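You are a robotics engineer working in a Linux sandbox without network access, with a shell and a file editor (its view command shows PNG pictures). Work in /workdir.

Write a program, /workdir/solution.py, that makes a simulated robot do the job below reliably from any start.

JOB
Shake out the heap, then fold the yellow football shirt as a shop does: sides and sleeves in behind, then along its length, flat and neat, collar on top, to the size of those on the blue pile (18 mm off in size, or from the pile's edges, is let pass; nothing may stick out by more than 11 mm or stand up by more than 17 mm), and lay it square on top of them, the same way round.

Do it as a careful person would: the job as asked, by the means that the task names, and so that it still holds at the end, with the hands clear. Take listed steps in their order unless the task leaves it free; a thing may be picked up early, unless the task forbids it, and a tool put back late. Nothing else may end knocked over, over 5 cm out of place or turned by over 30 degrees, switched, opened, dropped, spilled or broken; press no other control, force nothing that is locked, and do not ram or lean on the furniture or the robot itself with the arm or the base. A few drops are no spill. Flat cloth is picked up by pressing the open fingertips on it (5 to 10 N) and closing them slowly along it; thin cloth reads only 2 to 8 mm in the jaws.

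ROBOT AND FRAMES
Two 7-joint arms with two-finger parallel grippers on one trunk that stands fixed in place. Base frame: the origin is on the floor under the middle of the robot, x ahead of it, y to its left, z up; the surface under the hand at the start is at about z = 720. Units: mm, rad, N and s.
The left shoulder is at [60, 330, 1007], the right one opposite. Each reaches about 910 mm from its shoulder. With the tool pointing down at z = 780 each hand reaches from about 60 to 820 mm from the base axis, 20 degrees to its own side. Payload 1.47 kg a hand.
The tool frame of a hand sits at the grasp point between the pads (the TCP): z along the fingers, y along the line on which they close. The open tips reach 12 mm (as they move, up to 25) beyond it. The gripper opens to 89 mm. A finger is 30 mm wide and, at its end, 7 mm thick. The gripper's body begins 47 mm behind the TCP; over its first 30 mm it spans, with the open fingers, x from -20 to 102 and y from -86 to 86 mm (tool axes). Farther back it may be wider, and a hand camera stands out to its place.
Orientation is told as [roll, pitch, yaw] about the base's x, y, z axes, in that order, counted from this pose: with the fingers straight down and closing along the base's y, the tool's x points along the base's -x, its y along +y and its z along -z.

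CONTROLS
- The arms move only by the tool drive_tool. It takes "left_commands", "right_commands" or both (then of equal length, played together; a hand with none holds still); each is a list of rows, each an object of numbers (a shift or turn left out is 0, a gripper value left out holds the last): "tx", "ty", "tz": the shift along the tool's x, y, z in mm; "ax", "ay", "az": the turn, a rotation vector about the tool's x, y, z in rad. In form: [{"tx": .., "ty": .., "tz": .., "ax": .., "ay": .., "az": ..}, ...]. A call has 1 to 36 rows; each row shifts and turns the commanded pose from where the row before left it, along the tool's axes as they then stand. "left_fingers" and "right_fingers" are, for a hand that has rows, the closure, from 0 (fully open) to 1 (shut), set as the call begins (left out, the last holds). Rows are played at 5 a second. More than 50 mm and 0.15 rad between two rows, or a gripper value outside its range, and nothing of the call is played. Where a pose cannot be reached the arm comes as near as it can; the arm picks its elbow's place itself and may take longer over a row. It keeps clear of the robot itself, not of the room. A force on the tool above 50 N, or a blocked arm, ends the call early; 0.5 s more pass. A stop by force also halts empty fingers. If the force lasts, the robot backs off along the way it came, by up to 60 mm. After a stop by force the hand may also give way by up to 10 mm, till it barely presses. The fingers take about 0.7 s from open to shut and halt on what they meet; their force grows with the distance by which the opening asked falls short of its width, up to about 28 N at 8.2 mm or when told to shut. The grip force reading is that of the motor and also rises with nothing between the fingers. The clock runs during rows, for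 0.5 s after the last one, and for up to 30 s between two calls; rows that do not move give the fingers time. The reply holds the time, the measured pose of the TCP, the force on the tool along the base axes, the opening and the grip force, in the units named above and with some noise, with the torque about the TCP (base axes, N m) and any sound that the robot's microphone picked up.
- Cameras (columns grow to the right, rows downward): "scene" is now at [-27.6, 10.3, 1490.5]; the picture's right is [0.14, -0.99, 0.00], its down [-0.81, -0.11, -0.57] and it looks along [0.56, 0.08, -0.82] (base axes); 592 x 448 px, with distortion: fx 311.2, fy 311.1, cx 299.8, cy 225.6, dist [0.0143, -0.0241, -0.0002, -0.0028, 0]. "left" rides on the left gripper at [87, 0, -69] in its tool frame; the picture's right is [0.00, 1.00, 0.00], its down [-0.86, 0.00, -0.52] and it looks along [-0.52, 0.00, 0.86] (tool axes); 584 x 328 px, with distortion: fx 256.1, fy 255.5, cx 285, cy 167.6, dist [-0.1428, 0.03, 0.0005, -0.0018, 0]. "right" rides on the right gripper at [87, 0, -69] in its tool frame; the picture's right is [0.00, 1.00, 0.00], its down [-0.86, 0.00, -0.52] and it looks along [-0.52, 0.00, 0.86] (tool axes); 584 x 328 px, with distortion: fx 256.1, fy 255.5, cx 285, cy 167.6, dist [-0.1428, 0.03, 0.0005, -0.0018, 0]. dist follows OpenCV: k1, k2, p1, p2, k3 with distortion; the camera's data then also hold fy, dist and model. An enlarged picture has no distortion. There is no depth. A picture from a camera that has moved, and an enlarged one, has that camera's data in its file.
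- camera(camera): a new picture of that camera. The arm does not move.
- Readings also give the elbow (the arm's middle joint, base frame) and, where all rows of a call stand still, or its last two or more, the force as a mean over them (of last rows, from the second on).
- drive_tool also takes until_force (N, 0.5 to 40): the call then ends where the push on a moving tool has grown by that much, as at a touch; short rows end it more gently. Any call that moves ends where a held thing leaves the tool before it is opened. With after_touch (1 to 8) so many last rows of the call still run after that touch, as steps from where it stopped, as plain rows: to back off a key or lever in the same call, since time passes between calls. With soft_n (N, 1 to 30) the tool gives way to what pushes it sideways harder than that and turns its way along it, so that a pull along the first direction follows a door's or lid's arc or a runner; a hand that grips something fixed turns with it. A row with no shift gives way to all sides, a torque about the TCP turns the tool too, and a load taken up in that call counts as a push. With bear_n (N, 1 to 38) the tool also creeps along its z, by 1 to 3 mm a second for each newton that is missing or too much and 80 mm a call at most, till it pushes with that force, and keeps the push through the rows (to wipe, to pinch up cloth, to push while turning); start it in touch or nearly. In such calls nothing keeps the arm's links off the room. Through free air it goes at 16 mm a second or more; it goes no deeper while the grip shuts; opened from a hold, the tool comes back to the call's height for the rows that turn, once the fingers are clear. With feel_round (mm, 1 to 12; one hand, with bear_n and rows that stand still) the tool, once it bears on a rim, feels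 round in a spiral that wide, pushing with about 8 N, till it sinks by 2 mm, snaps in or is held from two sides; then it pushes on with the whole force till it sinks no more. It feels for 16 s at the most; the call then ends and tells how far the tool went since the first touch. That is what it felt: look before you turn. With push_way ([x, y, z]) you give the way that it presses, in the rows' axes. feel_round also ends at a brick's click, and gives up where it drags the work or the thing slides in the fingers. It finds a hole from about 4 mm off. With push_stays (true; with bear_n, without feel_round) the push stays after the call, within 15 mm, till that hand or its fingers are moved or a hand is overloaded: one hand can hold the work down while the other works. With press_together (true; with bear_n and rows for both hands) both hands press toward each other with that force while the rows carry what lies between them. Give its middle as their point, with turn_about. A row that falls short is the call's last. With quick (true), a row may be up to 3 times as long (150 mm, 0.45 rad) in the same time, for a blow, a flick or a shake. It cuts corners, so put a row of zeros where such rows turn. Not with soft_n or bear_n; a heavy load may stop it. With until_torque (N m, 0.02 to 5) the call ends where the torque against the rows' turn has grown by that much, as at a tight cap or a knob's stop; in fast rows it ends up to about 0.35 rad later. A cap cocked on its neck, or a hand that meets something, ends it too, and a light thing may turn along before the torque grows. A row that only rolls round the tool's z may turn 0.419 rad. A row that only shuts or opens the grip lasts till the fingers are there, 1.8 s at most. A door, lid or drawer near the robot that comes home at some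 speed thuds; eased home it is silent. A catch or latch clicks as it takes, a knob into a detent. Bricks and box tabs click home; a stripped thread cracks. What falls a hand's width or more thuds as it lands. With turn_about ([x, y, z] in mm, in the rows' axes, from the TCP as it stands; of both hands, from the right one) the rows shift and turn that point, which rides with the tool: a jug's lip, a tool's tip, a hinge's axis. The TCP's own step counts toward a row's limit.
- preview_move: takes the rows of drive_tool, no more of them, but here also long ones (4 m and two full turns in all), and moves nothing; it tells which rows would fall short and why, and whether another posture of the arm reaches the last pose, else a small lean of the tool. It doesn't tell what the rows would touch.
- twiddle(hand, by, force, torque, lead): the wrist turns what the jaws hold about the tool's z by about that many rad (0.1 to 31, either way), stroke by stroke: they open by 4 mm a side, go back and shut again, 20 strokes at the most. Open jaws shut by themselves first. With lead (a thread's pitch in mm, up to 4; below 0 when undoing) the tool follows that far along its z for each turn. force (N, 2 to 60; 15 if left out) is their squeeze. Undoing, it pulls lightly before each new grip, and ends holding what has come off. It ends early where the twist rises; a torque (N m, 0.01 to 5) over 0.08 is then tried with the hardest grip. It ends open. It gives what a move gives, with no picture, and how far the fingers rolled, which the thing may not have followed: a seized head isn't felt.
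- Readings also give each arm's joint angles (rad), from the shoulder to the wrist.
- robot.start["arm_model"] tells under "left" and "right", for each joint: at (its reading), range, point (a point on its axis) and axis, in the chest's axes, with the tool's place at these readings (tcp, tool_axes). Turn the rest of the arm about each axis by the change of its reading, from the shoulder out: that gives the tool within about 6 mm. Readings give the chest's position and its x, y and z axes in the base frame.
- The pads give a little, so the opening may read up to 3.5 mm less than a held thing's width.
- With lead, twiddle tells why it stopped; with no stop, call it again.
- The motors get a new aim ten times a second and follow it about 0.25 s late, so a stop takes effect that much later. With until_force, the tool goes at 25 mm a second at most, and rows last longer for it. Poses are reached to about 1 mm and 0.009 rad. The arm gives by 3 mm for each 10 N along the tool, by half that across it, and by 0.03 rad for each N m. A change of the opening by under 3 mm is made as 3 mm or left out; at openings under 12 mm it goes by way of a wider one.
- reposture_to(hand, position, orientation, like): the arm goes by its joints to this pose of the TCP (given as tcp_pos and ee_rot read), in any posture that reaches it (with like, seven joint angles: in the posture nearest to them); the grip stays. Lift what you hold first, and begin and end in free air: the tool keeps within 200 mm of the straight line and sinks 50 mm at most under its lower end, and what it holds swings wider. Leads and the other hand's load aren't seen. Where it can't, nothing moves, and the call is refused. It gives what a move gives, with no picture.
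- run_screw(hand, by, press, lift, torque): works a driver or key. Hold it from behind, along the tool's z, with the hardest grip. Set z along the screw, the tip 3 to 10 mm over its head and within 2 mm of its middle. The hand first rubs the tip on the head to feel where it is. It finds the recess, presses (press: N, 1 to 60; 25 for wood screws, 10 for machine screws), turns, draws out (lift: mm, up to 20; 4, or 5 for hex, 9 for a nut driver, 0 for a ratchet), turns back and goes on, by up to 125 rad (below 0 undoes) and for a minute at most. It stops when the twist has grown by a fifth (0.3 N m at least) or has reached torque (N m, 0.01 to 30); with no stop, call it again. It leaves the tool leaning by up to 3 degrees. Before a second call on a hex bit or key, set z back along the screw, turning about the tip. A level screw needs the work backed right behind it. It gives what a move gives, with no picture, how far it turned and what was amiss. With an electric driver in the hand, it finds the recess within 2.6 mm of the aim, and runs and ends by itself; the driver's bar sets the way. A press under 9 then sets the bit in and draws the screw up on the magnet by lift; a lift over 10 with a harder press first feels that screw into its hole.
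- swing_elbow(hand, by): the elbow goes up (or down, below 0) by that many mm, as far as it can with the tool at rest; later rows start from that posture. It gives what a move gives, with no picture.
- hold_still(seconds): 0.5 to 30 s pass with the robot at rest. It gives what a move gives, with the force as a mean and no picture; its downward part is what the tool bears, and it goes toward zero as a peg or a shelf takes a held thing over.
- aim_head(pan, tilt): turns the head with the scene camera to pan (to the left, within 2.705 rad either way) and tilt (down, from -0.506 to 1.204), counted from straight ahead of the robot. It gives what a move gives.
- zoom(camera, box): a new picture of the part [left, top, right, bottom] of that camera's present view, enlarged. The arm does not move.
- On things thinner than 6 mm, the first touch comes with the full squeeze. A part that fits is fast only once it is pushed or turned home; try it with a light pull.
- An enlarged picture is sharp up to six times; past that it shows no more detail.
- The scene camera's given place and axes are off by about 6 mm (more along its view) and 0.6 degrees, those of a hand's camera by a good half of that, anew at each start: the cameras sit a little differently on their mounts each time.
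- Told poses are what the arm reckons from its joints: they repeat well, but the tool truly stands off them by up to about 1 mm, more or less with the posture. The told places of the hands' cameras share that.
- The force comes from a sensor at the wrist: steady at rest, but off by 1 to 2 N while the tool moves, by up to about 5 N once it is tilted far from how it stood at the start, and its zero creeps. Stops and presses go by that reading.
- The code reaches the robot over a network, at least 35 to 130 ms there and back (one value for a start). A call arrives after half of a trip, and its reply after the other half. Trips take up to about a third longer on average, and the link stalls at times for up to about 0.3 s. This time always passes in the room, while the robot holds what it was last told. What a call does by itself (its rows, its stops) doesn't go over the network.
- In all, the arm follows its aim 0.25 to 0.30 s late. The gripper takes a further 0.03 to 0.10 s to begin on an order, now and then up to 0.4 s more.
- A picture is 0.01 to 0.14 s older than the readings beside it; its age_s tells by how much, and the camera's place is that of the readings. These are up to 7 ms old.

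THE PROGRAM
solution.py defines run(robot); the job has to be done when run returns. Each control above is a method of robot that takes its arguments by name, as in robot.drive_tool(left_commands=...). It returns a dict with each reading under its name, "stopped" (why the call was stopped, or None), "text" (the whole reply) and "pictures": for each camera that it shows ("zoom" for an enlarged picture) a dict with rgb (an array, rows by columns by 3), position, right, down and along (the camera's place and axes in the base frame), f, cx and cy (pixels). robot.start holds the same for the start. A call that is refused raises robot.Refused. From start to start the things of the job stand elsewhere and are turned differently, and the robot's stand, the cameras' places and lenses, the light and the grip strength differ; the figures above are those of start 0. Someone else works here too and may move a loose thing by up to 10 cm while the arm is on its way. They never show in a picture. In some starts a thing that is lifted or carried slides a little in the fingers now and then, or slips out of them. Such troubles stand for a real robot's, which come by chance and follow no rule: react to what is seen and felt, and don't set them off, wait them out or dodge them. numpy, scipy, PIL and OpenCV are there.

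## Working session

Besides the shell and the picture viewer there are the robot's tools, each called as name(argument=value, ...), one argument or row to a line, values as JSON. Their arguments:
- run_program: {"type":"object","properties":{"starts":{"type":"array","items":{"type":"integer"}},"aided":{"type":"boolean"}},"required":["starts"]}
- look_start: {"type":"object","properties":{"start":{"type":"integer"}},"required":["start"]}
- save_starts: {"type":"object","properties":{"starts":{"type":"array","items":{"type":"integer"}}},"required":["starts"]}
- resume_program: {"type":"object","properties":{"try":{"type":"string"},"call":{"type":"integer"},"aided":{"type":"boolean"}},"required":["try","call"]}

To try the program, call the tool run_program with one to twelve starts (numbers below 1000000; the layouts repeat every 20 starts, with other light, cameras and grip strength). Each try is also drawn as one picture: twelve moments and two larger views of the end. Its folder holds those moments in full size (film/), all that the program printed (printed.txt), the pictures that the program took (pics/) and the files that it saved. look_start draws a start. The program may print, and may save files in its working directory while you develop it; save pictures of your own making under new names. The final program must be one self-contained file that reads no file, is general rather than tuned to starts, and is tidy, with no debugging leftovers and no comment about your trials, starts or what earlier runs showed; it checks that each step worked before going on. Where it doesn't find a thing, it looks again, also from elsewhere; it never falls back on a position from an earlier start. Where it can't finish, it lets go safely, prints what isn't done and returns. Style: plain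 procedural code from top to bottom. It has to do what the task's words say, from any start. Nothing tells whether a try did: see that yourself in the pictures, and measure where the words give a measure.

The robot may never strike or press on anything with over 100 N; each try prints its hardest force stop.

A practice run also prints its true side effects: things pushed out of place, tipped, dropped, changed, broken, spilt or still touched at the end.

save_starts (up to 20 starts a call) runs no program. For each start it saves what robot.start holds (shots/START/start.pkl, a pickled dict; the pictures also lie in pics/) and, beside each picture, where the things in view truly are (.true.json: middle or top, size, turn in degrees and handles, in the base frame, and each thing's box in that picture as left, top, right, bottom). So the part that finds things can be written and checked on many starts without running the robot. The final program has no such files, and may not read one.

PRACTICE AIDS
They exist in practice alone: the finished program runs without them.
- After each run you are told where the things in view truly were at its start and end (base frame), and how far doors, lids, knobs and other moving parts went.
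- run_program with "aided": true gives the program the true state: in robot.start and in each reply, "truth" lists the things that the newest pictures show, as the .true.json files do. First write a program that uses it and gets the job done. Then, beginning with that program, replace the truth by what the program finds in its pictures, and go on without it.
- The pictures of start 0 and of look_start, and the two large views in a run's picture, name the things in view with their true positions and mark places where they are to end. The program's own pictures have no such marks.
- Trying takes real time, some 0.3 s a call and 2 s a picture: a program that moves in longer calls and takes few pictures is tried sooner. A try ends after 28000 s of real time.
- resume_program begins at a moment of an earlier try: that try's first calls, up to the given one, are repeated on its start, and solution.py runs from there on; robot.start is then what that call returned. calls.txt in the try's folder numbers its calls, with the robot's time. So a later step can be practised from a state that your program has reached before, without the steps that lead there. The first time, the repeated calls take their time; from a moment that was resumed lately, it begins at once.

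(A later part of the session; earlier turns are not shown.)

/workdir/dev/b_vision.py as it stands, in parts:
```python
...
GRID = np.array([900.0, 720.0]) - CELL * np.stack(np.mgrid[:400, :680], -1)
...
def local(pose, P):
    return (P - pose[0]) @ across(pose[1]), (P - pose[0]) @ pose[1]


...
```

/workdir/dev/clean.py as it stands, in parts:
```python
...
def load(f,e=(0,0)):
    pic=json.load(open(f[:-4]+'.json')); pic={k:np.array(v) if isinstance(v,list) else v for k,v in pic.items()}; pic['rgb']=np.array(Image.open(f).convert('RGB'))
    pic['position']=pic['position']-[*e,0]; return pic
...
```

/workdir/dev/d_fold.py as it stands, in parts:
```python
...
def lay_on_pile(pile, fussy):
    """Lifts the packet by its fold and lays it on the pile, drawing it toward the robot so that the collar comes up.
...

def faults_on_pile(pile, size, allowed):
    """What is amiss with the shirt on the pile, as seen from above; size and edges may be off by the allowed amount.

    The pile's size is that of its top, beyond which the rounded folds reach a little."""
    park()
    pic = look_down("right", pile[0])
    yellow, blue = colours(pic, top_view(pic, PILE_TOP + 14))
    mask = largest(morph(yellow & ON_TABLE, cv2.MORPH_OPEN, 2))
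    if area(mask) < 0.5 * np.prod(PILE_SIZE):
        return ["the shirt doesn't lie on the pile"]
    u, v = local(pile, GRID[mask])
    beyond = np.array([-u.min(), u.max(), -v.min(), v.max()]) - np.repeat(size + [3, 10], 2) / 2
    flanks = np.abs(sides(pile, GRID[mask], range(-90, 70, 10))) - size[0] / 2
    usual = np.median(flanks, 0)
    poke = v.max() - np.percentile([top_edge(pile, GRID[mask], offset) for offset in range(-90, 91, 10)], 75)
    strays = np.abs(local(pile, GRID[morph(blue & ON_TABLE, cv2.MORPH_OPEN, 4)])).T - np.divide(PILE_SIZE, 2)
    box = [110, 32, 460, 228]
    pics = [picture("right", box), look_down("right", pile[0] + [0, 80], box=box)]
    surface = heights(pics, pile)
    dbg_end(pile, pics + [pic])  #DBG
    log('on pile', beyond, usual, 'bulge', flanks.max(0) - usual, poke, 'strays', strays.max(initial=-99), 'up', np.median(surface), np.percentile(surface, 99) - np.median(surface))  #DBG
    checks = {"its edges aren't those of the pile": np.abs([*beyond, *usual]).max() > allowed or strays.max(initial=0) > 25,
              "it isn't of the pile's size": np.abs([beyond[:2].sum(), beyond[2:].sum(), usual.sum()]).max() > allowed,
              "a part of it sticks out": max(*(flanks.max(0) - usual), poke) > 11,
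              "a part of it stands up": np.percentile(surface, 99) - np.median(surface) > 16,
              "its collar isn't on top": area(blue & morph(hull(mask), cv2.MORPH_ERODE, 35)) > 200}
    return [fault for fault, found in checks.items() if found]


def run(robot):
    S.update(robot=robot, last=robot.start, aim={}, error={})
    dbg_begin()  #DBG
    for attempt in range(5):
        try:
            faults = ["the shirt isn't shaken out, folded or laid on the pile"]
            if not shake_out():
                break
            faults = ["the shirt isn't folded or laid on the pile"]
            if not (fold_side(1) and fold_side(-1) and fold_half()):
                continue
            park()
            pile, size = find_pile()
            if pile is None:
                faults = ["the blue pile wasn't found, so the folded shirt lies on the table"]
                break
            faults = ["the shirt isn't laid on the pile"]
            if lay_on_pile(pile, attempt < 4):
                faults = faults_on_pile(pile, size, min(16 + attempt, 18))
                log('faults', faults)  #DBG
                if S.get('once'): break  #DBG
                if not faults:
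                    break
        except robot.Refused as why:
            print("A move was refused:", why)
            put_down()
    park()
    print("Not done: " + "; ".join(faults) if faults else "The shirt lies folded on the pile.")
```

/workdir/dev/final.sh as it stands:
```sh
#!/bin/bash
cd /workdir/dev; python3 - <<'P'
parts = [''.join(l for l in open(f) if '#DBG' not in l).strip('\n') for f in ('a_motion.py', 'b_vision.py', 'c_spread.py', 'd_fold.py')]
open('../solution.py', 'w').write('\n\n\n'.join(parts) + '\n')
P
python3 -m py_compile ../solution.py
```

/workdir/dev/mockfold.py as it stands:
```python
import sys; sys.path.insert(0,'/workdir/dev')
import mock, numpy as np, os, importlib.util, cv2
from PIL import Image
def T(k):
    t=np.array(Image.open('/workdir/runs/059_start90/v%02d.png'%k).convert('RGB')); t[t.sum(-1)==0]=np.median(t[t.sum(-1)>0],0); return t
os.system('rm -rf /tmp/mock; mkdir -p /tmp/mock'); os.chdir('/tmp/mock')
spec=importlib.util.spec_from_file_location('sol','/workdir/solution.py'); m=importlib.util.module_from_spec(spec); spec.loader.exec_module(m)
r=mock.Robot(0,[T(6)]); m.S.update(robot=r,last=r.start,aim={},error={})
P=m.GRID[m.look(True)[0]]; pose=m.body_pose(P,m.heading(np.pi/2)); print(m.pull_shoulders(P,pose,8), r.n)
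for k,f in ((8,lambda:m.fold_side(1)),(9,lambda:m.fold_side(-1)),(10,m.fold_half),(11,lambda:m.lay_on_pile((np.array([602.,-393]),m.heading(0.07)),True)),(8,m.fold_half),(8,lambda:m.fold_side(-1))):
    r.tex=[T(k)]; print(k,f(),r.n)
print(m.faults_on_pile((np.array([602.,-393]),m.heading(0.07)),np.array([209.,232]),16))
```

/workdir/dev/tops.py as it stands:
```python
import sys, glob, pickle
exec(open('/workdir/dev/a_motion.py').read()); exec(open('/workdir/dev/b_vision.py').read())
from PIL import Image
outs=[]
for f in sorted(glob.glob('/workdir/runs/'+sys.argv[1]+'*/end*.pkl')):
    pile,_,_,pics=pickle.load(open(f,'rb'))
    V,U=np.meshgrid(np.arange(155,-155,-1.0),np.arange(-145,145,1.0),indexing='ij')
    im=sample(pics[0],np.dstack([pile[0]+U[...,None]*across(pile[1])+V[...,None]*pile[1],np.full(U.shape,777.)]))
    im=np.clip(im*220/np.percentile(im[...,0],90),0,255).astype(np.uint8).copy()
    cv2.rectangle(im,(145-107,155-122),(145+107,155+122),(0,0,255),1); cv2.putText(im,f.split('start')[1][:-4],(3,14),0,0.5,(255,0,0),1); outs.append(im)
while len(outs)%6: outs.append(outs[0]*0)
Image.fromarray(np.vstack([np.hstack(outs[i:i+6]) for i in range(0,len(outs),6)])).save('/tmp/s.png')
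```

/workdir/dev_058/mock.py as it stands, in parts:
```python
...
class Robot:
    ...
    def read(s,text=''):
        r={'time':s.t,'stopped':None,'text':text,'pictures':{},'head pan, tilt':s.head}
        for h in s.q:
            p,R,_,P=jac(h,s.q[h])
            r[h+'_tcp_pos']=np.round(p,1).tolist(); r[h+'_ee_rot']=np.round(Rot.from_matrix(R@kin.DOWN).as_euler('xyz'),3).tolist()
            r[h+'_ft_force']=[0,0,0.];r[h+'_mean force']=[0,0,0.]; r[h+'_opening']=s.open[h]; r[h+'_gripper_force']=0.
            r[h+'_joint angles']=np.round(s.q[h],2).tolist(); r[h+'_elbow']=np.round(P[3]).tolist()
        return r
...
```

View /tmp/tops061.png

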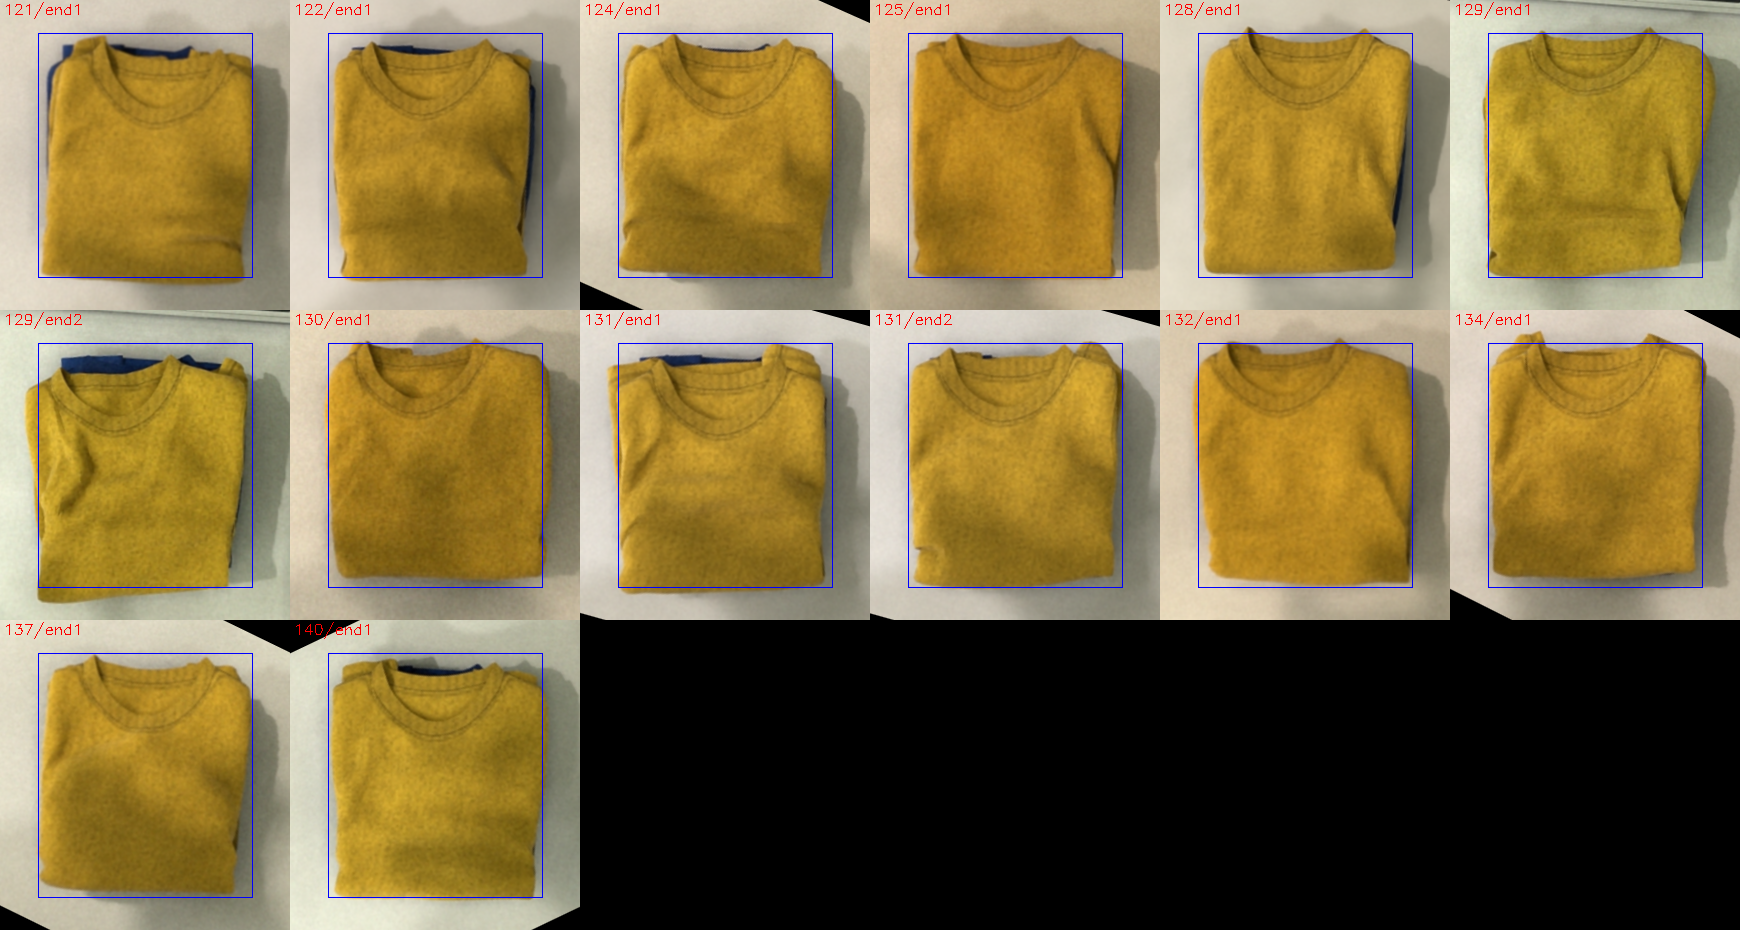

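```bash
cd /workdir/dev; python3 - <<'P'
import pickle, numpy as np
L=[(o,4) for o in pickle.load(open('/tmp/lays_060.pkl','rb'))]+[(o,0) for o in pickle.load(open('/tmp/lays_061.pkl','rb'))]
for rim in ([3,10],[2,10]):
  for same in (0,1):
    out=[]
    for att in range(5):
        m=4-att; ok=[]
        for o,d in L:
            s=np.array(o['psz']); b=o['beyond']-[d/2,d/2,0,0]+np.repeat([211,240],2)/2-np.repeat(s+rim,2)/2
            us=o['us']-d/2+105.5-(s[0]+same*rim[0])/2
            ok.append(np.abs([*b,*us,b[:2].sum(),b[2:].sum(),us.sum()]).max()<=18-m and max(*o['bulge'],o['poke'])<=11-m/4 and o['up']<=17-m/2)
        out.append(np.mean(ok))
    print(rim,same,np.round(out,2),'all five rejected %.4f'%np.prod(1-np.array(out)),'needs 5th %.3f'%np.prod(1-np.array(out[:4])))
P
```

```text
[3, 10] 0 [0.61 0.67 0.69 0.78 0.83] all five rejected 0.0015 needs 5th 0.009
[3, 10] 1 [0.53 0.58 0.64 0.78 0.83] all five rejected 0.0026 needs 5th 0.016
[2, 10] 0 [0.61 0.67 0.67 0.75 0.81] all five rejected 0.0021 needs 5th 0.011
[2, 10] 1 [0.53 0.61 0.67 0.75 0.81] all five rejected 0.0030 needs 5th 0.015
```

```bash
cd /workdir/dev; mkdir -p ../dev_061 && cp a_motion.py b_vision.py c_spread.py d_fold.py ../dev_061/
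python3 - <<'P'
def sub(f, pairs):
    s = open(f).read()
    for a, b in pairs:
        assert s.count(a) == 1, (f, a, s.count(a))
        s = s.replace(a, b)
    open(f, 'w').write(s)
sub('d_fold.py', [('''def faults_on_pile(pile, size, allowed):
    """What is amiss with the shirt on the pile, as seen from above; size and edges may be off by the allowed amount.

    The pile's size is that of its top, beyond which the rounded folds reach a little."""
''', '''def faults_on_pile(pile, size, margin):
    """What is amiss with the shirt on the pile, as seen from above; a margin makes the check stricter than the job is.

    The size is that of the pile's top, beyond which the rounded folds reach a little."""
'''),
    ("    u, v = local(pile, GRID[mask])\n", "    (u, v), half = local(pile, GRID[mask]), (size + [3, 10]) / 2\n"),
    ("- np.repeat(size + [3, 10], 2) / 2", "- np.repeat(half, 2)"),
    ("range(-90, 70, 10))) - size[0] / 2", "range(-90, 70, 10))) - half[0]"),
    (".max() > allowed or", ".max() > 18 - margin or"),
    ("usual.sum()]).max() > allowed,", "usual.sum()]).max() > 18 - margin,"),
    ("poke) > 11,", "poke) > 11 - margin / 4,"),
    ("np.median(surface) > 16,", "np.median(surface) > 17 - margin / 2,"),
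    ("    for attempt in range(5):\n", "    # While there are tries to spare, a fold that only just passes is done again.\n    for spare in (4, 3, 2, 1, 0):\n"),
    ("lay_on_pile(pile, attempt < 4)", "lay_on_pile(pile, spare > 0)"),
    ("faults_on_pile(pile, size, min(16 + attempt, 18))", "faults_on_pile(pile, size, spare)")])
sub('mockfold.py', [("np.array([209.,232]),16)", "np.array([209.,232]),4)")])
P
./final.sh; sed -n '/^def faults_on_pile/,$p' ../solution.py; grep -n "attempt" ../solution.py; timeout 400 python3 mockfold.py 2>&1 | tail -9; cp ../solution.py solution_062.py
```

```text
def faults_on_pile(pile, size, margin):
    """What is amiss with the shirt on the pile, as seen from above; a margin makes the check stricter than the job is.

    The size is that of the pile's top, beyond which the rounded folds reach a little."""
    park()
    pic = look_down("right", pile[0])
    yellow, blue = colours(pic, top_view(pic, PILE_TOP + 14))
    mask = largest(morph(yellow & ON_TABLE, cv2.MORPH_OPEN, 2))
    if area(mask) < 0.5 * np.prod(PILE_SIZE):
        return ["the shirt doesn't lie on the pile"]
    (u, v), half = local(pile, GRID[mask]), (size + [3, 10]) / 2
    beyond = np.array([-u.min(), u.max(), -v.min(), v.max()]) - np.repeat(half, 2)
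    flanks = np.abs(sides(pile, GRID[mask], range(-90, 70, 10))) - half[0]
    usual = np.median(flanks, 0)
    poke = v.max() - np.percentile([top_edge(pile, GRID[mask], offset) for offset in range(-90, 91, 10)], 75)
    strays = np.abs(local(pile, GRID[morph(blue & ON_TABLE, cv2.MORPH_OPEN, 4)])).T - np.divide(PILE_SIZE, 2)
    box = [110, 32, 460, 228]
    pics = [picture("right", box), look_down("right", pile[0] + [0, 80], box=box)]
    surface = heights(pics, pile)
    checks = {"its edges aren't those of the pile": np.abs([*beyond, *usual]).max() > 18 - margin or strays.max(initial=0) > 25,
              "it isn't of the pile's size": np.abs([beyond[:2].sum(), beyond[2:].sum(), usual.sum()]).max() > 18 - margin,
              "a part of it sticks out": max(*(flanks.max(0) - usual), poke) > 11 - margin / 4,
              "a part of it stands up": np.percentile(surface, 99) - np.median(surface) > 17 - margin / 2,
              "its collar isn't on top": area(blue & morph(hull(mask), cv2.MORPH_ERODE, 35)) > 200}
    return [fault for fault, found in checks.items() if found]


def run(robot):
    S.update(robot=robot, last=robot.start, aim={}, error={})
    # While there are tries to spare, a fold that only just passes is done again.
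    for spare in (4, 3, 2, 1, 0):
        try:
            faults = ["the shirt isn't shaken out, folded or laid on the pile"]
            if not shake_out():
                break
            faults = ["the shirt isn't folded or laid on the pile"]
            if not (fold_side(1) and fold_side(-1) and fold_half()):
                continue
            park()
            pile, size = find_pile()
            if pile is None:
                faults = ["the blue pile wasn't found, so the folded shirt lies on the table"]
                break
            faults = ["the shirt isn't laid on the pile"]
            if lay_on_pile(pile, spare > 0):
                faults = faults_on_pile(pile, size, spare)
                if not faults:
                    break
        except robot.Refused as why:
            print("A move was refused:", why)
            put_down()
    park()
    print("Not done: " + "; ".join(faults) if faults else "The shirt lies folded on the pile.")
None 12
8 True 25
9 True 40
10 True 53
11 True 74
8 False 78
8 False 82
["its edges aren't those of the pile", "it isn't of the pile's size", 'a part of it sticks out', 'a part of it stands up']
```

```bash
cd /workdir/dev; sed -i 's/# While there are tries to spare, a fold that only just passes is done again./# As long as it can still be done again, a fold has to pass with a margin./' d_fold.py; ./final.sh; cp ../solution.py solution_062.py; grep -n "#" ../solution.py
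```

```text
16:# The flat shirt: offset from its middle line, and distance from the hem.
20:# Where each hand waits: fingertip place, yaw, lean and the arm's joint angles.
28:# ---------------------------------------------------------------- moving
246:# ---------------------------------------------------------------- seeing
519:# ---------------------------------------------------------------- shaking out
696:# ---------------------------------------------------------------- folding
744:                # The leading finger brushes the sleeve out flat as the jaws open.
809:    # As the jaws open, the far fingers draw the pinched lip out flat.
848:    # As long as it can still be done again, a fold has to pass with a margin.
```

run_program(
  starts=[143,146,147,149,151,153,155,156,158,159],
)

```text
start 143: the program ran to its end; ended at 923 s after 525 calls; force stops 0; side effects: none; picture: runs/062_start143/film.png
truly, at the start (base frame, mm): yellow football shirt middle [469.0, 70.0, 755.0], its own corners (two of the hem, then the upper outer ends) [[388.0, 74.0, 722.0], [464.0, 93.0, 721.0], [486.0, -28.0, 721.0], [408.0, 143.0, 723.0]], the middle of its top edge [560.0, 17.0, 721.0], 17% lying open; folded blue shirt middle [458.0, -282.0, 751.0], turned -118.0 degrees; folded blue shirt middle [453.0, -283.0, 730.0], turned -121.0 degrees
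truly, at the end (base frame, mm): yellow football shirt middle [448.0, -279.0, 773.0], its own corners (two of the hem, then the upper outer ends) [[587.0, -301.0, 771.0], [528.0, -409.0, 769.0], [455.0, -257.0, 766.0], [444.0, -323.0, 786.0]], the middle of its top edge [551.0, -333.0, 771.0], 28% lying open; folded blue shirt middle [458.0, -282.0, 751.0], turned -118.0 degrees; folded blue shirt middle [453.0, -283.0, 730.0], turned -121.0 degrees
The shirt lies folded on the pile.

start 146: the program ran to its end; ended at 840 s after 478 calls; force stops 0; side effects: none; picture: runs/062_start146/film.png
truly, at the start (base frame, mm): yellow football shirt middle [469.0, 70.0, 755.0], its own corners (two of the hem, then the upper outer ends) [[388.0, 74.0, 722.0], [464.0, 93.0, 721.0], [486.0, -28.0, 721.0], [408.0, 143.0, 723.0]], the middle of its top edge [560.0, 17.0, 721.0], 17% lying open; folded blue shirt middle [490.0, -333.0, 751.0], turned -107.0 degrees; folded blue shirt middle [486.0, -342.0, 730.0], turned -109.0 degrees
truly, at the end (base frame, mm): yellow football shirt middle [485.0, -329.0, 774.0], its own corners (two of the hem, then the upper outer ends) [[609.0, -319.0, 769.0], [589.0, -414.0, 766.0], [523.0, -337.0, 767.0], [524.0, -360.0, 773.0]], the middle of its top edge [588.0, -389.0, 767.0], 27% lying open; folded blue shirt middle [490.0, -333.0, 751.0], turned -107.0 degrees; folded blue shirt middle [486.0, -342.0, 730.0], turned -109.0 degrees
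The shirt lies folded on the pile.

start 147: the program ran to its end; ended at 1291 s after 743 calls; force stops 0; side effects: none; picture: runs/062_start147/film.png
truly, at the start (base frame, mm): yellow football shirt middle [469.0, 70.0, 755.0], its own corners (two of the hem, then the upper outer ends) [[388.0, 75.0, 722.0], [464.0, 93.0, 721.0], [486.0, -28.0, 721.0], [408.0, 143.0, 723.0]], the middle of its top edge [560.0, 17.0, 721.0], 17% lying open; folded blue shirt middle [478.0, -322.0, 751.0], turned -107.0 degrees; folded blue shirt middle [474.0, -330.0, 730.0], turned -109.0 degrees
truly, at the end (base frame, mm): yellow football shirt middle [476.0, -321.0, 774.0], its own corners (two of the hem, then the upper outer ends) [[604.0, -296.0, 770.0], [577.0, -431.0, 756.0], [525.0, -314.0, 766.0], [471.0, -354.0, 783.0]], the middle of its top edge [587.0, -362.0, 764.0], 27% lying open; folded blue shirt middle [478.0, -322.0, 751.0], turned -107.0 degrees; folded blue shirt middle [474.0, -330.0, 730.0], turned -109.0 degrees
The shirt lies folded on the pile.

start 149: the program ran to its end; ended at 714 s after 418 calls; force stops 0; side effects: none; picture: runs/062_start149/film.png
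truly, at the start (base frame, mm): yellow football shirt middle [469.0, 70.0, 755.0], its own corners (two of the hem, then the upper outer ends) [[388.0, 74.0, 722.0], [464.0, 93.0, 721.0], [486.0, -28.0, 721.0], [408.0, 143.0, 723.0]], the middle of its top edge [560.0, 17.0, 721.0], 17% lying open
truly, at the end (base frame, mm): yellow football shirt middle [591.0, -390.0, 774.0], its own corners (two of the hem, then the upper outer ends) [[713.0, -321.0, 773.0], [726.0, -418.0, 768.0], [612.0, -346.0, 778.0], [590.0, -430.0, 783.0]], the middle of its top edge [708.0, -378.0, 776.0], 27% lying open; folded blue shirt middle [602.0, -393.0, 751.0], turned -86.0 degrees
The shirt lies folded on the pile.

start 151: the program ran to its end; ended at 709 s after 416 calls; force stops 0; side effects: none; picture: runs/062_start151/film.png
truly, at the start (base frame, mm): yellow football shirt middle [451.0, 50.0, 755.0], its own corners (two of the hem, then the upper outer ends) [[532.0, 45.0, 722.0], [456.0, 27.0, 721.0], [434.0, 148.0, 721.0], [512.0, -23.0, 723.0]], the middle of its top edge [360.0, 103.0, 721.0], 17% lying open; folded blue shirt middle [471.0, -204.0, 751.0], turned -74.0 degrees; folded blue shirt middle [474.0, -206.0, 730.0], turned -77.0 degrees
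truly, at the end (base frame, mm): yellow football shirt middle [463.0, -206.0, 775.0], its own corners (two of the hem, then the upper outer ends) [[576.0, -126.0, 761.0], [592.0, -210.0, 766.0], [466.0, -187.0, 768.0], [495.0, -234.0, 781.0]], the middle of its top edge [565.0, -155.0, 779.0], 27% lying open; folded blue shirt middle [471.0, -204.0, 751.0], turned -74.0 degrees; folded blue shirt middle [474.0, -206.0, 730.0], turned -77.0 degrees
The shirt lies folded on the pile.

start 153: the program ran to its end; ended at 988 s after 571 calls; force stops 0; side effects: none; picture: runs/062_start153/film.png
truly, at the start (base frame, mm): yellow football shirt middle [469.0, 70.0, 755.0], its own corners (two of the hem, then the upper outer ends) [[388.0, 74.0, 722.0], [464.0, 93.0, 721.0], [486.0, -28.0, 721.0], [408.0, 143.0, 723.0]], the middle of its top edge [560.0, 17.0, 721.0], 17% lying open; folded blue shirt middle [560.0, -340.0, 751.0], turned -105.0 degrees; folded blue shirt middle [556.0, -350.0, 730.0], turned -108.0 degrees
truly, at the end (base frame, mm): yellow football shirt middle [553.0, -337.0, 774.0], its own corners (two of the hem, then the upper outer ends) [[683.0, -335.0, 766.0], [655.0, -418.0, 767.0], [600.0, -361.0, 768.0], [557.0, -393.0, 775.0]], the middle of its top edge [670.0, -365.0, 772.0], 26% lying open; folded blue shirt middle [560.0, -340.0, 751.0], turned -105.0 degrees; folded blue shirt middle [556.0, -350.0, 730.0], turned -108.0 degrees
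The shirt lies folded on the pile.

start 155: the program ran to its end; ended at 563 s after 316 calls; force stops 0; side effects: none; picture: runs/062_start155/film.png
truly, at the start (base frame, mm): yellow football shirt middle [451.0, 50.0, 755.0], its own corners (two of the hem, then the upper outer ends) [[532.0, 45.0, 722.0], [456.0, 27.0, 721.0], [434.0, 148.0, 721.0], [512.0, -23.0, 723.0]], the middle of its top edge [360.0, 103.0, 721.0], 17% lying open; folded blue shirt middle [446.0, -213.0, 751.0], turned -91.0 degrees; folded blue shirt middle [444.0, -222.0, 730.0], turned -93.0 degrees
truly, at the end (base frame, mm): yellow football shirt middle [437.0, -214.0, 773.0], its own corners (two of the hem, then the upper outer ends) [[556.0, -134.0, 768.0], [560.0, -256.0, 768.0], [481.0, -169.0, 768.0], [462.0, -266.0, 775.0]], the middle of its top edge [554.0, -201.0, 766.0], 27% lying open; folded blue shirt middle [446.0, -213.0, 751.0], turned -91.0 degrees; folded blue shirt middle [444.0, -222.0, 730.0], turned -93.0 degrees
The shirt lies folded on the pile.

start 156: the program ran to its end; ended at 326 s after 189 calls; force stops 0; side effects: none; picture: runs/062_start156/film.png
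truly, at the start (base frame, mm): yellow football shirt middle [469.0, 70.0, 755.0], its own corners (two of the hem, then the upper outer ends) [[388.0, 74.0, 722.0], [464.0, 93.0, 721.0], [486.0, -28.0, 721.0], [408.0, 143.0, 723.0]], the middle of its top edge [560.0, 17.0, 721.0], 17% lying open; folded blue shirt middle [474.0, -233.0, 751.0], turned -79.0 degrees; folded blue shirt middle [477.0, -235.0, 730.0], turned -81.0 degrees
truly, at the end (base frame, mm): yellow football shirt middle [474.0, -241.0, 774.0], its own corners (two of the hem, then the upper outer ends) [[591.0, -155.0, 763.0], [592.0, -258.0, 767.0], [507.0, -213.0, 766.0], [506.0, -285.0, 776.0]], the middle of its top edge [589.0, -208.0, 767.0], 28% lying open; folded blue shirt middle [474.0, -233.0, 751.0], turned -79.0 degrees; folded blue shirt middle [477.0, -235.0, 730.0], turned -81.0 degrees
The shirt lies folded on the pile.

start 158: the program ran to its end; ended at 2083 s after 1174 calls; force stops 0; side effects: none; picture: runs/062_start158/film.png
truly, at the start (base frame, mm): yellow football shirt middle [451.0, 50.0, 755.0], its own corners (two of the hem, then the upper outer ends) [[532.0, 45.0, 722.0], [456.0, 27.0, 721.0], [434.0, 148.0, 721.0], [512.0, -23.0, 723.0]], the middle of its top edge [360.0, 103.0, 721.0], 17% lying open; folded blue shirt middle [454.0, -230.0, 751.0], turned -95.0 degrees; folded blue shirt middle [451.0, -243.0, 730.0], turned -98.0 degrees
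truly, at the end (base frame, mm): yellow football shirt middle [442.0, -234.0, 774.0], its own corners (two of the hem, then the upper outer ends) [[576.0, -173.0, 774.0], [567.0, -280.0, 771.0], [450.0, -197.0, 769.0], [467.0, -275.0, 775.0]], the middle of its top edge [560.0, -229.0, 775.0], 27% lying open; folded blue shirt middle [454.0, -230.0, 751.0], turned -95.0 degrees; folded blue shirt middle [451.0, -243.0, 730.0], turned -98.0 degrees
The shirt lies folded on the pile.

start 159: the program ran to its end; ended at 390 s after 230 calls; force stops 0; side effects: none; picture: runs/062_start159/film.png
truly, at the start (base frame, mm): yellow football shirt middle [451.0, 50.0, 755.0], its own corners (two of the hem, then the upper outer ends) [[532.0, 45.0, 722.0], [456.0, 27.0, 721.0], [434.0, 148.0, 721.0], [512.0, -23.0, 723.0]], the middle of its top edge [360.0, 103.0, 721.0], 17% lying open; folded blue shirt middle [548.0, -313.0, 751.0], turned -95.0 degrees; folded blue shirt middle [545.0, -326.0, 730.0], turned -98.0 degrees
truly, at the end (base frame, mm): yellow football shirt middle [529.0, -310.0, 774.0], its own corners (two of the hem, then the upper outer ends) [[666.0, -287.0, 775.0], [654.0, -360.0, 771.0], [573.0, -264.0, 770.0], [535.0, -361.0, 782.0]], the middle of its top edge [647.0, -318.0, 779.0], 26% lying open; folded blue shirt middle [548.0, -313.0, 751.0], turned -95.0 degrees; folded blue shirt middle [545.0, -326.0, 730.0], turned -98.0 degrees
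The shirt lies folded on the pile.
```

```bash
cd /workdir/dev; cmp ../solution.py solution_062.py && echo same; timeout 500 python3 clean.py 062; python3 tops.py 062; cp /tmp/s.png /tmp/tops062.png
```

```text
same
errors [4.4, -0.1] [8.9, -0.2]
143 strip [185. 193. 191. 191. 193. 185.] neck [ -8. 475.] packet [197. 247.] at [487. 327.   1.] pile [ 455. -282.  -29.  209.  231.]
      lay1 L,R,near,far [-8.  4.  3. -4.] size [206. 239.] usual [-10.  -3.] bulge [3. 6.] poke 3 up 8  ok
143 strip [195. 199. 207. 207. 211. 205.] neck [  4. 477.] packet [211. 249.] at [481. 332.   0.] pile [ 455. -282.  -29.  209.  231.]
      lay2 L,R,near,far [-1.  6. -2.  6.] size [216. 244.] usual [-3.  4.] bulge [1. 3.] poke 6 up 9  ok
errors [-3.9, 4.1] [-0.0, -1.7]
146 strip [195. 207. 211. 219. 219. 219.] neck [ 14. 476.] packet [225. 250.] at [471. 333.   3.] pile [ 489. -334.  -17.  208.  231.]
146 strip [185. 193. 191. 197. 197. 193.] neck [-20. 466.] packet [200. 252.] at [495. 319.   3.] pile [ 491. -331.  -18.  208.  229.]
      lay1 L,R,near,far [ 3.  4. -1.  4.] size [218. 243.] usual [ 1. -9.] bulge [ 2. 10.] poke 7 up 9  ok
errors [3.1, 3.2] [1.5, 5.1]
147 strip [201. 213. 219. 209. 207. 205.] neck [ -7. 479.] packet [225. 252.] at [491. 336.   3.] pile [ 477. -323.  -17.  212.  234.]
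147 strip [199. 203. 203. 205. 207. 201.] neck [-10. 469.] packet [213. 245.] at [492. 318.   0.] pile [ 478. -323.  -16.  211.  234.]
      lay1 L,R,near,far [ 4.  3. -3. 16.] size [218. 253.] usual [ 2. -4.] bulge [2. 8.] poke 11 up 12  E
147 strip [195. 207. 207. 193. 195. 185.] neck [-10. 471.] packet [204. 262.] at [489. 337.   2.] pile [ 478. -323.  -16.  210.  234.]
      lay2 L,R,near,far [ 1.  5. -2.  7.] size [217. 245.] usual [-0. -3.] bulge [1. 6.] poke 5 up 6  ok
errors [-1.9, 1.4] [4.0, 0.5]
149 strip [195. 201. 201. 205. 213. 213.] neck [  8. 482.] packet [216. 253.] at [484. 319.   3.] pile [ 603. -395.    5.  211.  234.]
      lay1 L,R,near,far [10.  6. -0.  9.] size [227. 248.] usual [2. 1.] bulge [8. 5.] poke 11 up 8  O
149 strip [193. 199. 199. 201. 203. 205.] neck [  2. 478.] packet [205. 253.] at [494. 322.   0.] pile [ 602. -396.    5.  210.  234.]
      lay2 L,R,near,far [11. -3.  4.  7.] size [219. 251.] usual [ 5. -6.] bulge [5. 3.] poke 7 up 8  ok
errors [6.0, 0.3] [3.2, 3.9]
151 strip [165. 179. 175. 181. 191. 185.] neck [-15. 464.] packet [191. 241.] at [498. 324.   5.] pile [ 471. -207.   16.  207.  229.]
      lay1 L,R,near,far [-4. -8. -6.  5.] size [199. 239.] usual [-10. -11.] bulge [7. 3.] poke 7 up 14  S
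151 strip [187. 193. 199. 203. 209. 201.] neck [ 10. 471.] packet [213. 249.] at [476. 332.   6.] pile [ 471. -208.   15.  207.  229.]
      lay2 L,R,near,far [ 8. -4. -3.  1.] size [215. 238.] usual [-1. -5.] bulge [10.  1.] poke 4 up 10  ok
errors [-0.8, -3.1] [6.6, -2.2]
153 strip [183. 189. 187. 187. 191. 191.] neck [ -3. 481.] packet [196. 252.] at [487. 322.   2.] pile [ 559. -342.  -16.  210.  231.]
      lay1 L,R,near,far [-6. 11.  3.  3.] size [215. 245.] usual [-7. -5.] bulge [ 1. 13.] poke 3 up 8  O
153 strip [181. 191. 187. 193. 195. 195.] neck [ -1. 479.] packet [197. 245.] at [484. 316.   0.] pile [ 559. -342.  -16.  210.  231.]
      lay2 L,R,near,far [ 2. -0.  1.  6.] size [213. 247.] usual [-1. -7.] bulge [4. 6.] poke 6 up 8  ok
errors [7.2, 3.3] [0.6, 3.9]
155 strip [183. 193. 195. 199. 201. 203.] neck [ -0. 483.] packet [203. 248.] at [479. 324.   2.] pile [ 447. -217.    0.  207.  231.]
      lay1 L,R,near,far [10. -2.  1.  5.] size [218. 246.] usual [-3. -6.] bulge [9. 4.] poke 10 up 12  ok
errors [1.5, 2.8] [1.0, 2.9]
156 strip [185. 193. 199. 201. 213. 217.] neck [  7. 477.] packet [218. 255.] at [479. 325.   3.] pile [ 474. -235.   11.  209.  232.]
      lay1 L,R,near,far [-1. 14. -5. 10.] size [224. 245.] usual [-4.  7.] bulge [3. 7.] poke 5 up 8  ok
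errors [9.4, 2.0] [1.4, 5.6]
158 strip [181. 183. 187. 191. 193. 191.] neck [  3. 478.] packet [196. 251.] at [480. 328.   9.] pile [ 452. -233.   -6.  211.  232.]
      lay1 L,R,near,far [-9. -2.  3. -3.] size [200. 240.] usual [-11.  -4.] bulge [2. 3.] poke 5 up 12  ok
158 strip [187. 195. 193. 187. 193. 189.] neck [ -3. 469.] packet [199. 250.] at [486. 339.   2.] pile [ 452. -234.   -5.  210.  234.]
      lay2 L,R,near,far [-4. -1.  2.  3.] size [205. 246.] usual [-7. -7.] bulge [3. 5.] poke 8 up 8  ok
158 strip [181. 187. 189. 191. 195. 197.] neck [  4. 480.] packet [200. 252.] at [481. 327.   4.] pile [ 451. -234.   -5.  210.  234.]
      lay3 L,R,near,far [-7.  1.  5. -2.] size [205. 243.] usual [-9. -7.] bulge [3. 6.] poke 6 up 8  S
158 strip [185. 193. 199. 203. 207. 205.] neck [  6. 482.] packet [209. 255.] at [477. 325.   4.] pile [ 452. -234.   -5.  210.  234.]
      lay4 L,R,near,far [6. 1. 0. 5.] size [218. 245.] usual [-1. -1.] bulge [6. 2.] poke 7 up 9  ok
errors [-0.7, 0.9] [2.1, 4.1]
159 strip [185. 193. 195. 195. 199. 199.] neck [  4. 480.] packet [203. 251.] at [483. 321.   0.] pile [ 545. -315.   -5.  209.  233.]
      lay1 L,R,near,far [ 3. -2.  8. -1.] size [212. 246.] usual [ 0. -8.] bulge [3. 7.] poke 5 up 8  ok
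```

View /tmp/tops062.png

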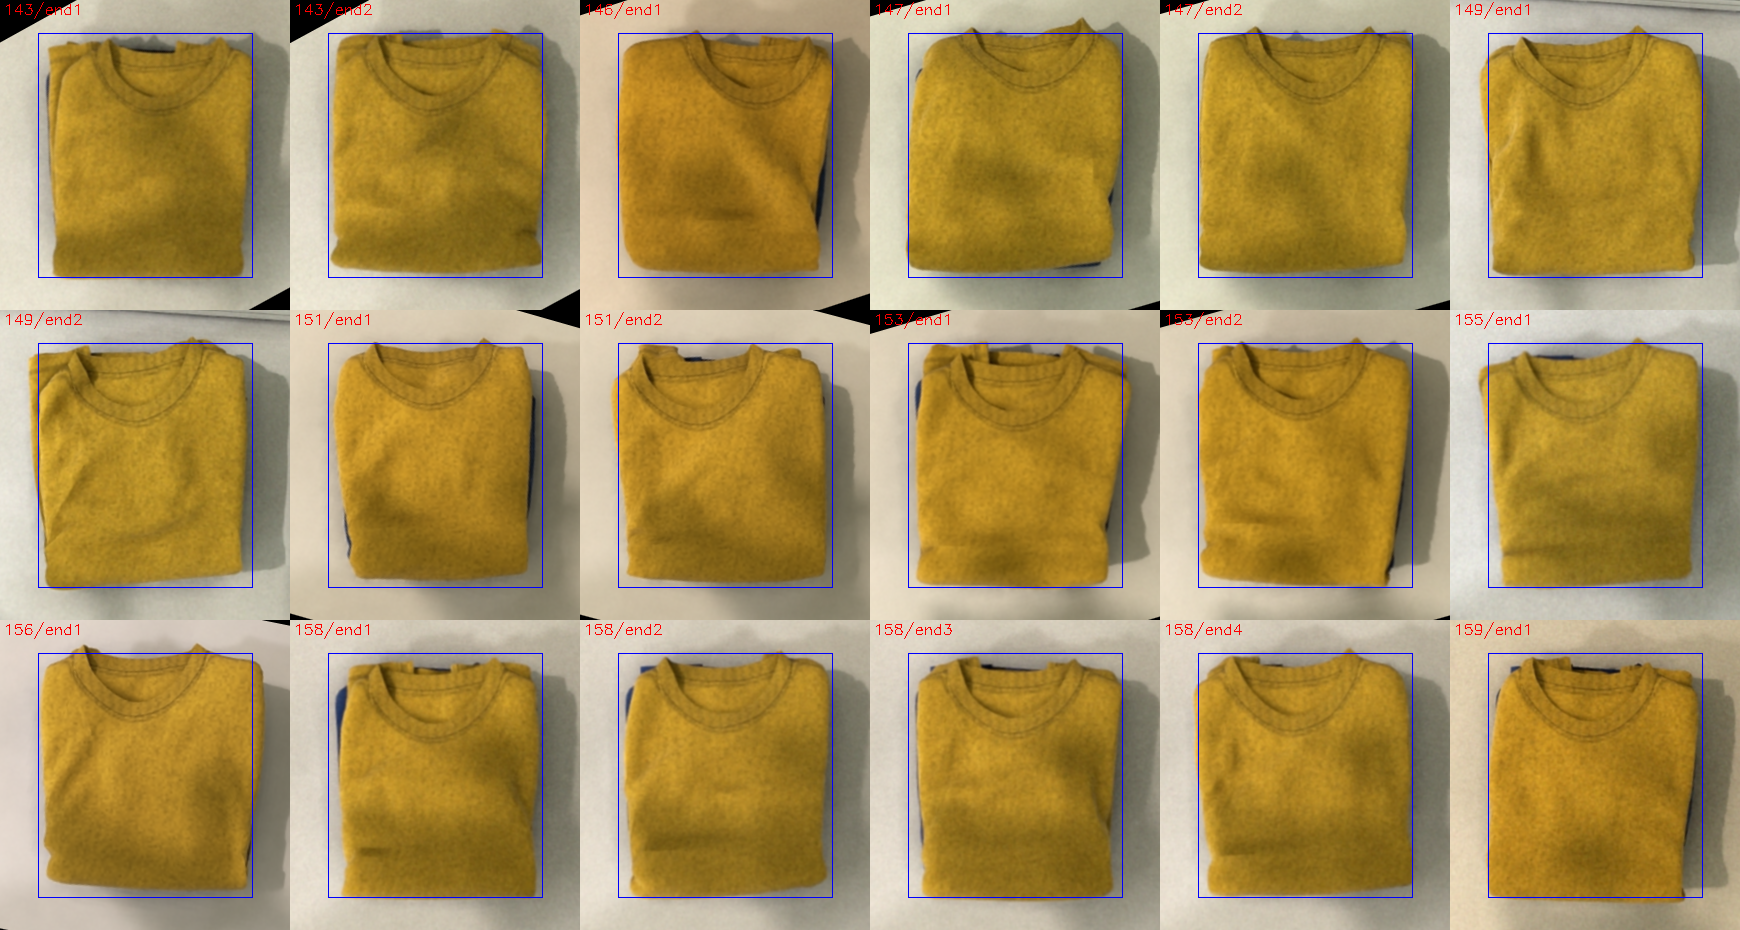

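```bash
cd /workdir/runs; sed -n '1,12p' 062_start158/calls.txt | cut -c1-260; for d in 062_*; do echo "$d: $(cat $d/printed.txt | tr '\n' '|')"; done; cat 062_*/calls.txt | sed -E 's/[-0-9.]+/N/g' | cut -c1-160 | sort | uniq -c | sort -rn | head -30; cd /workdir/dev; timeout 300 python3 cleanpull.py 062 | head -10
```

```text
1 2.3 s reposture_to
2 6.2 s reposture_to
3 7.2 s drive_tool
4 7.2 s camera
5 9.7 s drive_tool
6 10.7 s drive_tool
7 10.8 s camera
8 13.1 s drive_tool
9 14.1 s drive_tool
10 14.2 s camera
11 16.6 s reposture_to
12 17.4 s reposture_to
062_start143: The shirt lies folded on the pile.|
062_start146: The shirt lies folded on the pile.|
062_start147: The shirt lies folded on the pile.|
062_start149: The shirt lies folded on the pile.|
062_start151: The shirt lies folded on the pile.|
062_start153: The shirt lies folded on the pile.|
062_start155: The shirt lies folded on the pile.|
062_start156: The shirt lies folded on the pile.|
062_start158: The shirt lies folded on the pile.|
062_start159: The shirt lies folded on the pile.|
   3943 N N s drive_tool
    680 N N s reposture_to
    265 N N s camera
    172 N N s zoom
143 e=[4.4, -0.1]: .......... (-34,302,m86) (123,310,m82). (-43,323,m75) (-38,472,m12) (-38,472,m12) F277 S192RRRR PR.R.... (^-53,319,m78). (-46,323,m74) (-36,472,m12) (-36,472,m12) F265 S198RR PR
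146 e=[-3.9, 4.1]: ........... (-43,328,m71) (-28,466,m16) (-28,466,m16) F264 S205RRRR P......... (-47,311,m82) (-38,464,m14) (-38,464,m14) F277 S189R PR
147 e=[3.1, 3.2]: ......... (^1,259,m106). (-33,316,m78) (-25,311,m82) (-25,479,m17) (-25,478,m17) F273 S206RRRR P....... (^-38,306,m82). (-48,341,m67) (-45,470,m14) (-45,470,m14) F276 S200R PR.R.... (28,237,m116). (-38,316,m81) (-31,470,m11) (-31,470,m11) F281 S202R PR
149 e=[-1.9, 1.4]: ....... (-58,339,m68) (-48,481,m10) (-48,482,m10) F269 S199RRRRR PR.R.... (^-38,297,m88). (-52,345,m64) (-48,473,m14) (-47,474,m12) F280 S197RR PR
151 e=[6.0, 0.3]: ....... (^-12,283,m96). (-52,342,m66) (-42,467,m15) (-42,467,m15) F276 S178RRRRR PR.R.... (-43,344,m64) (-39,466,m10) (-39,466,m10) F259 S193RR PR
153 e=[-0.8, -3.1]: ......... (^-52,309,m82). (-54,351,m60) (-52,481,m15) (-52,481,m15) F278 S187RRRRR PR.R........ (^-51,314,m80). (-55,350,m62) (-50,475,m10) (-50,475,m10) F269 S189RR PR
155 e=[7.2, 3.3]: .............. (-41,338,m68) (-41,474,m12) (-41,474,m12) F284 S193RRRRR PR
156 e=[1.5, 2.8]: ....... (-50,338,m66) (-42,473,m16) (-42,473,m16) F273 S192RRRRR PR
158 e=[9.4, 2.0]: ....... (^-7,276,m98). (-38,334,m68) (-36,476,m12) (-36,476,m12) F281 S185RRRRR PR.R...... (0,258,m106). (-30,313,m81) (-21,468,m14) (-21,468,m14) F280 S192RR PR.R...... (^-44,309,m80). (-52,350,m60) (-50,482,m12) (-50,482,m10) F278 S187RR PR.R.............. (^-42,314,m80). (-50,335,m68) (-46,479,m14) (-46,479,m14) F275 S192RR PR
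159 e=[-0.7, 0.9]: ....... (^-36,319,m76). (-50,349,m62) (-49,481,m15) (-50,481,m14) F282 S192RRRR PR
```

View /workdir/runs/062_start158/film.png

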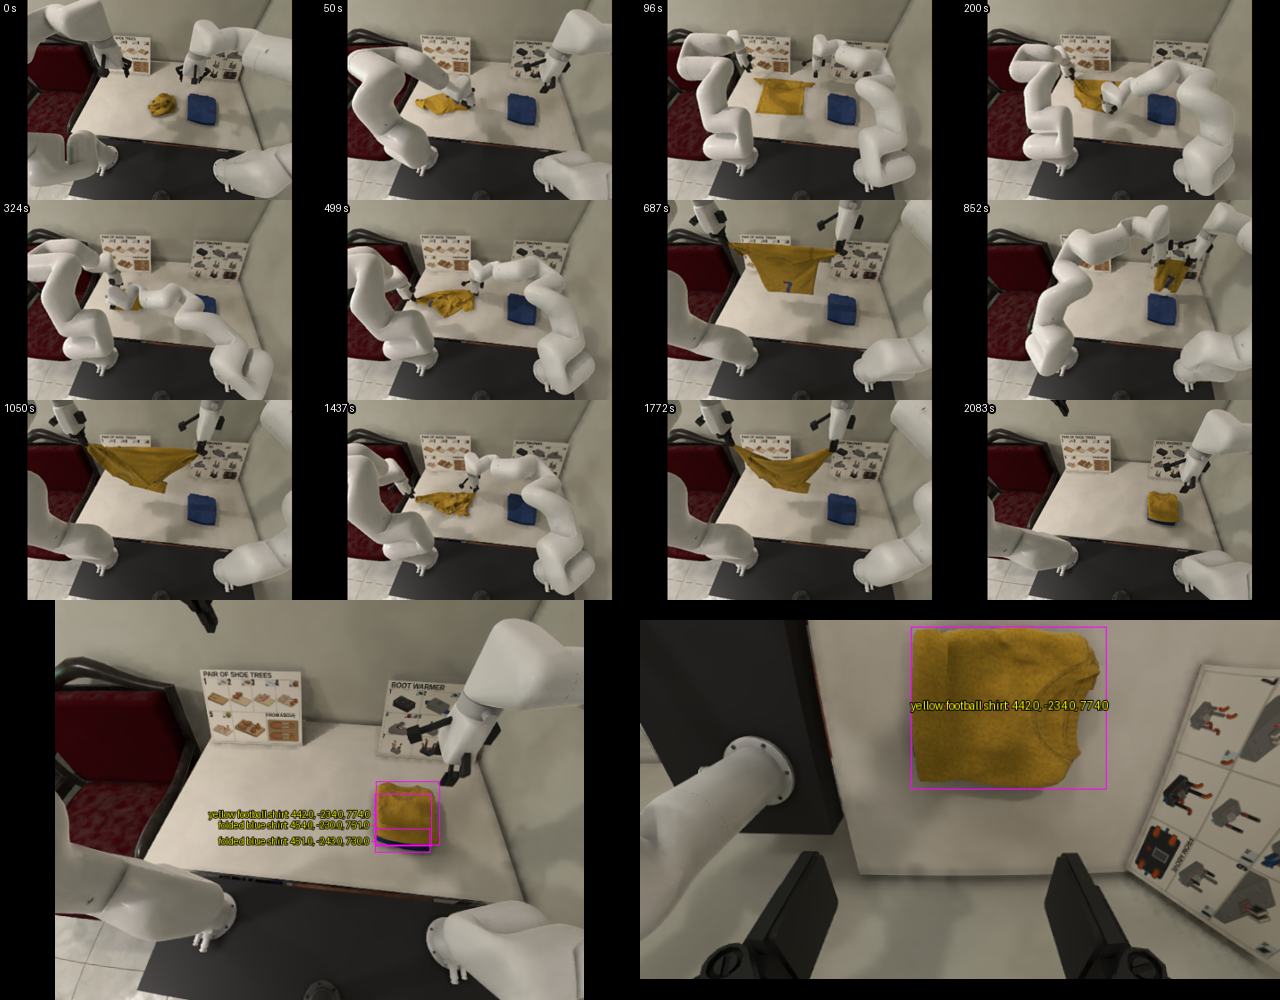

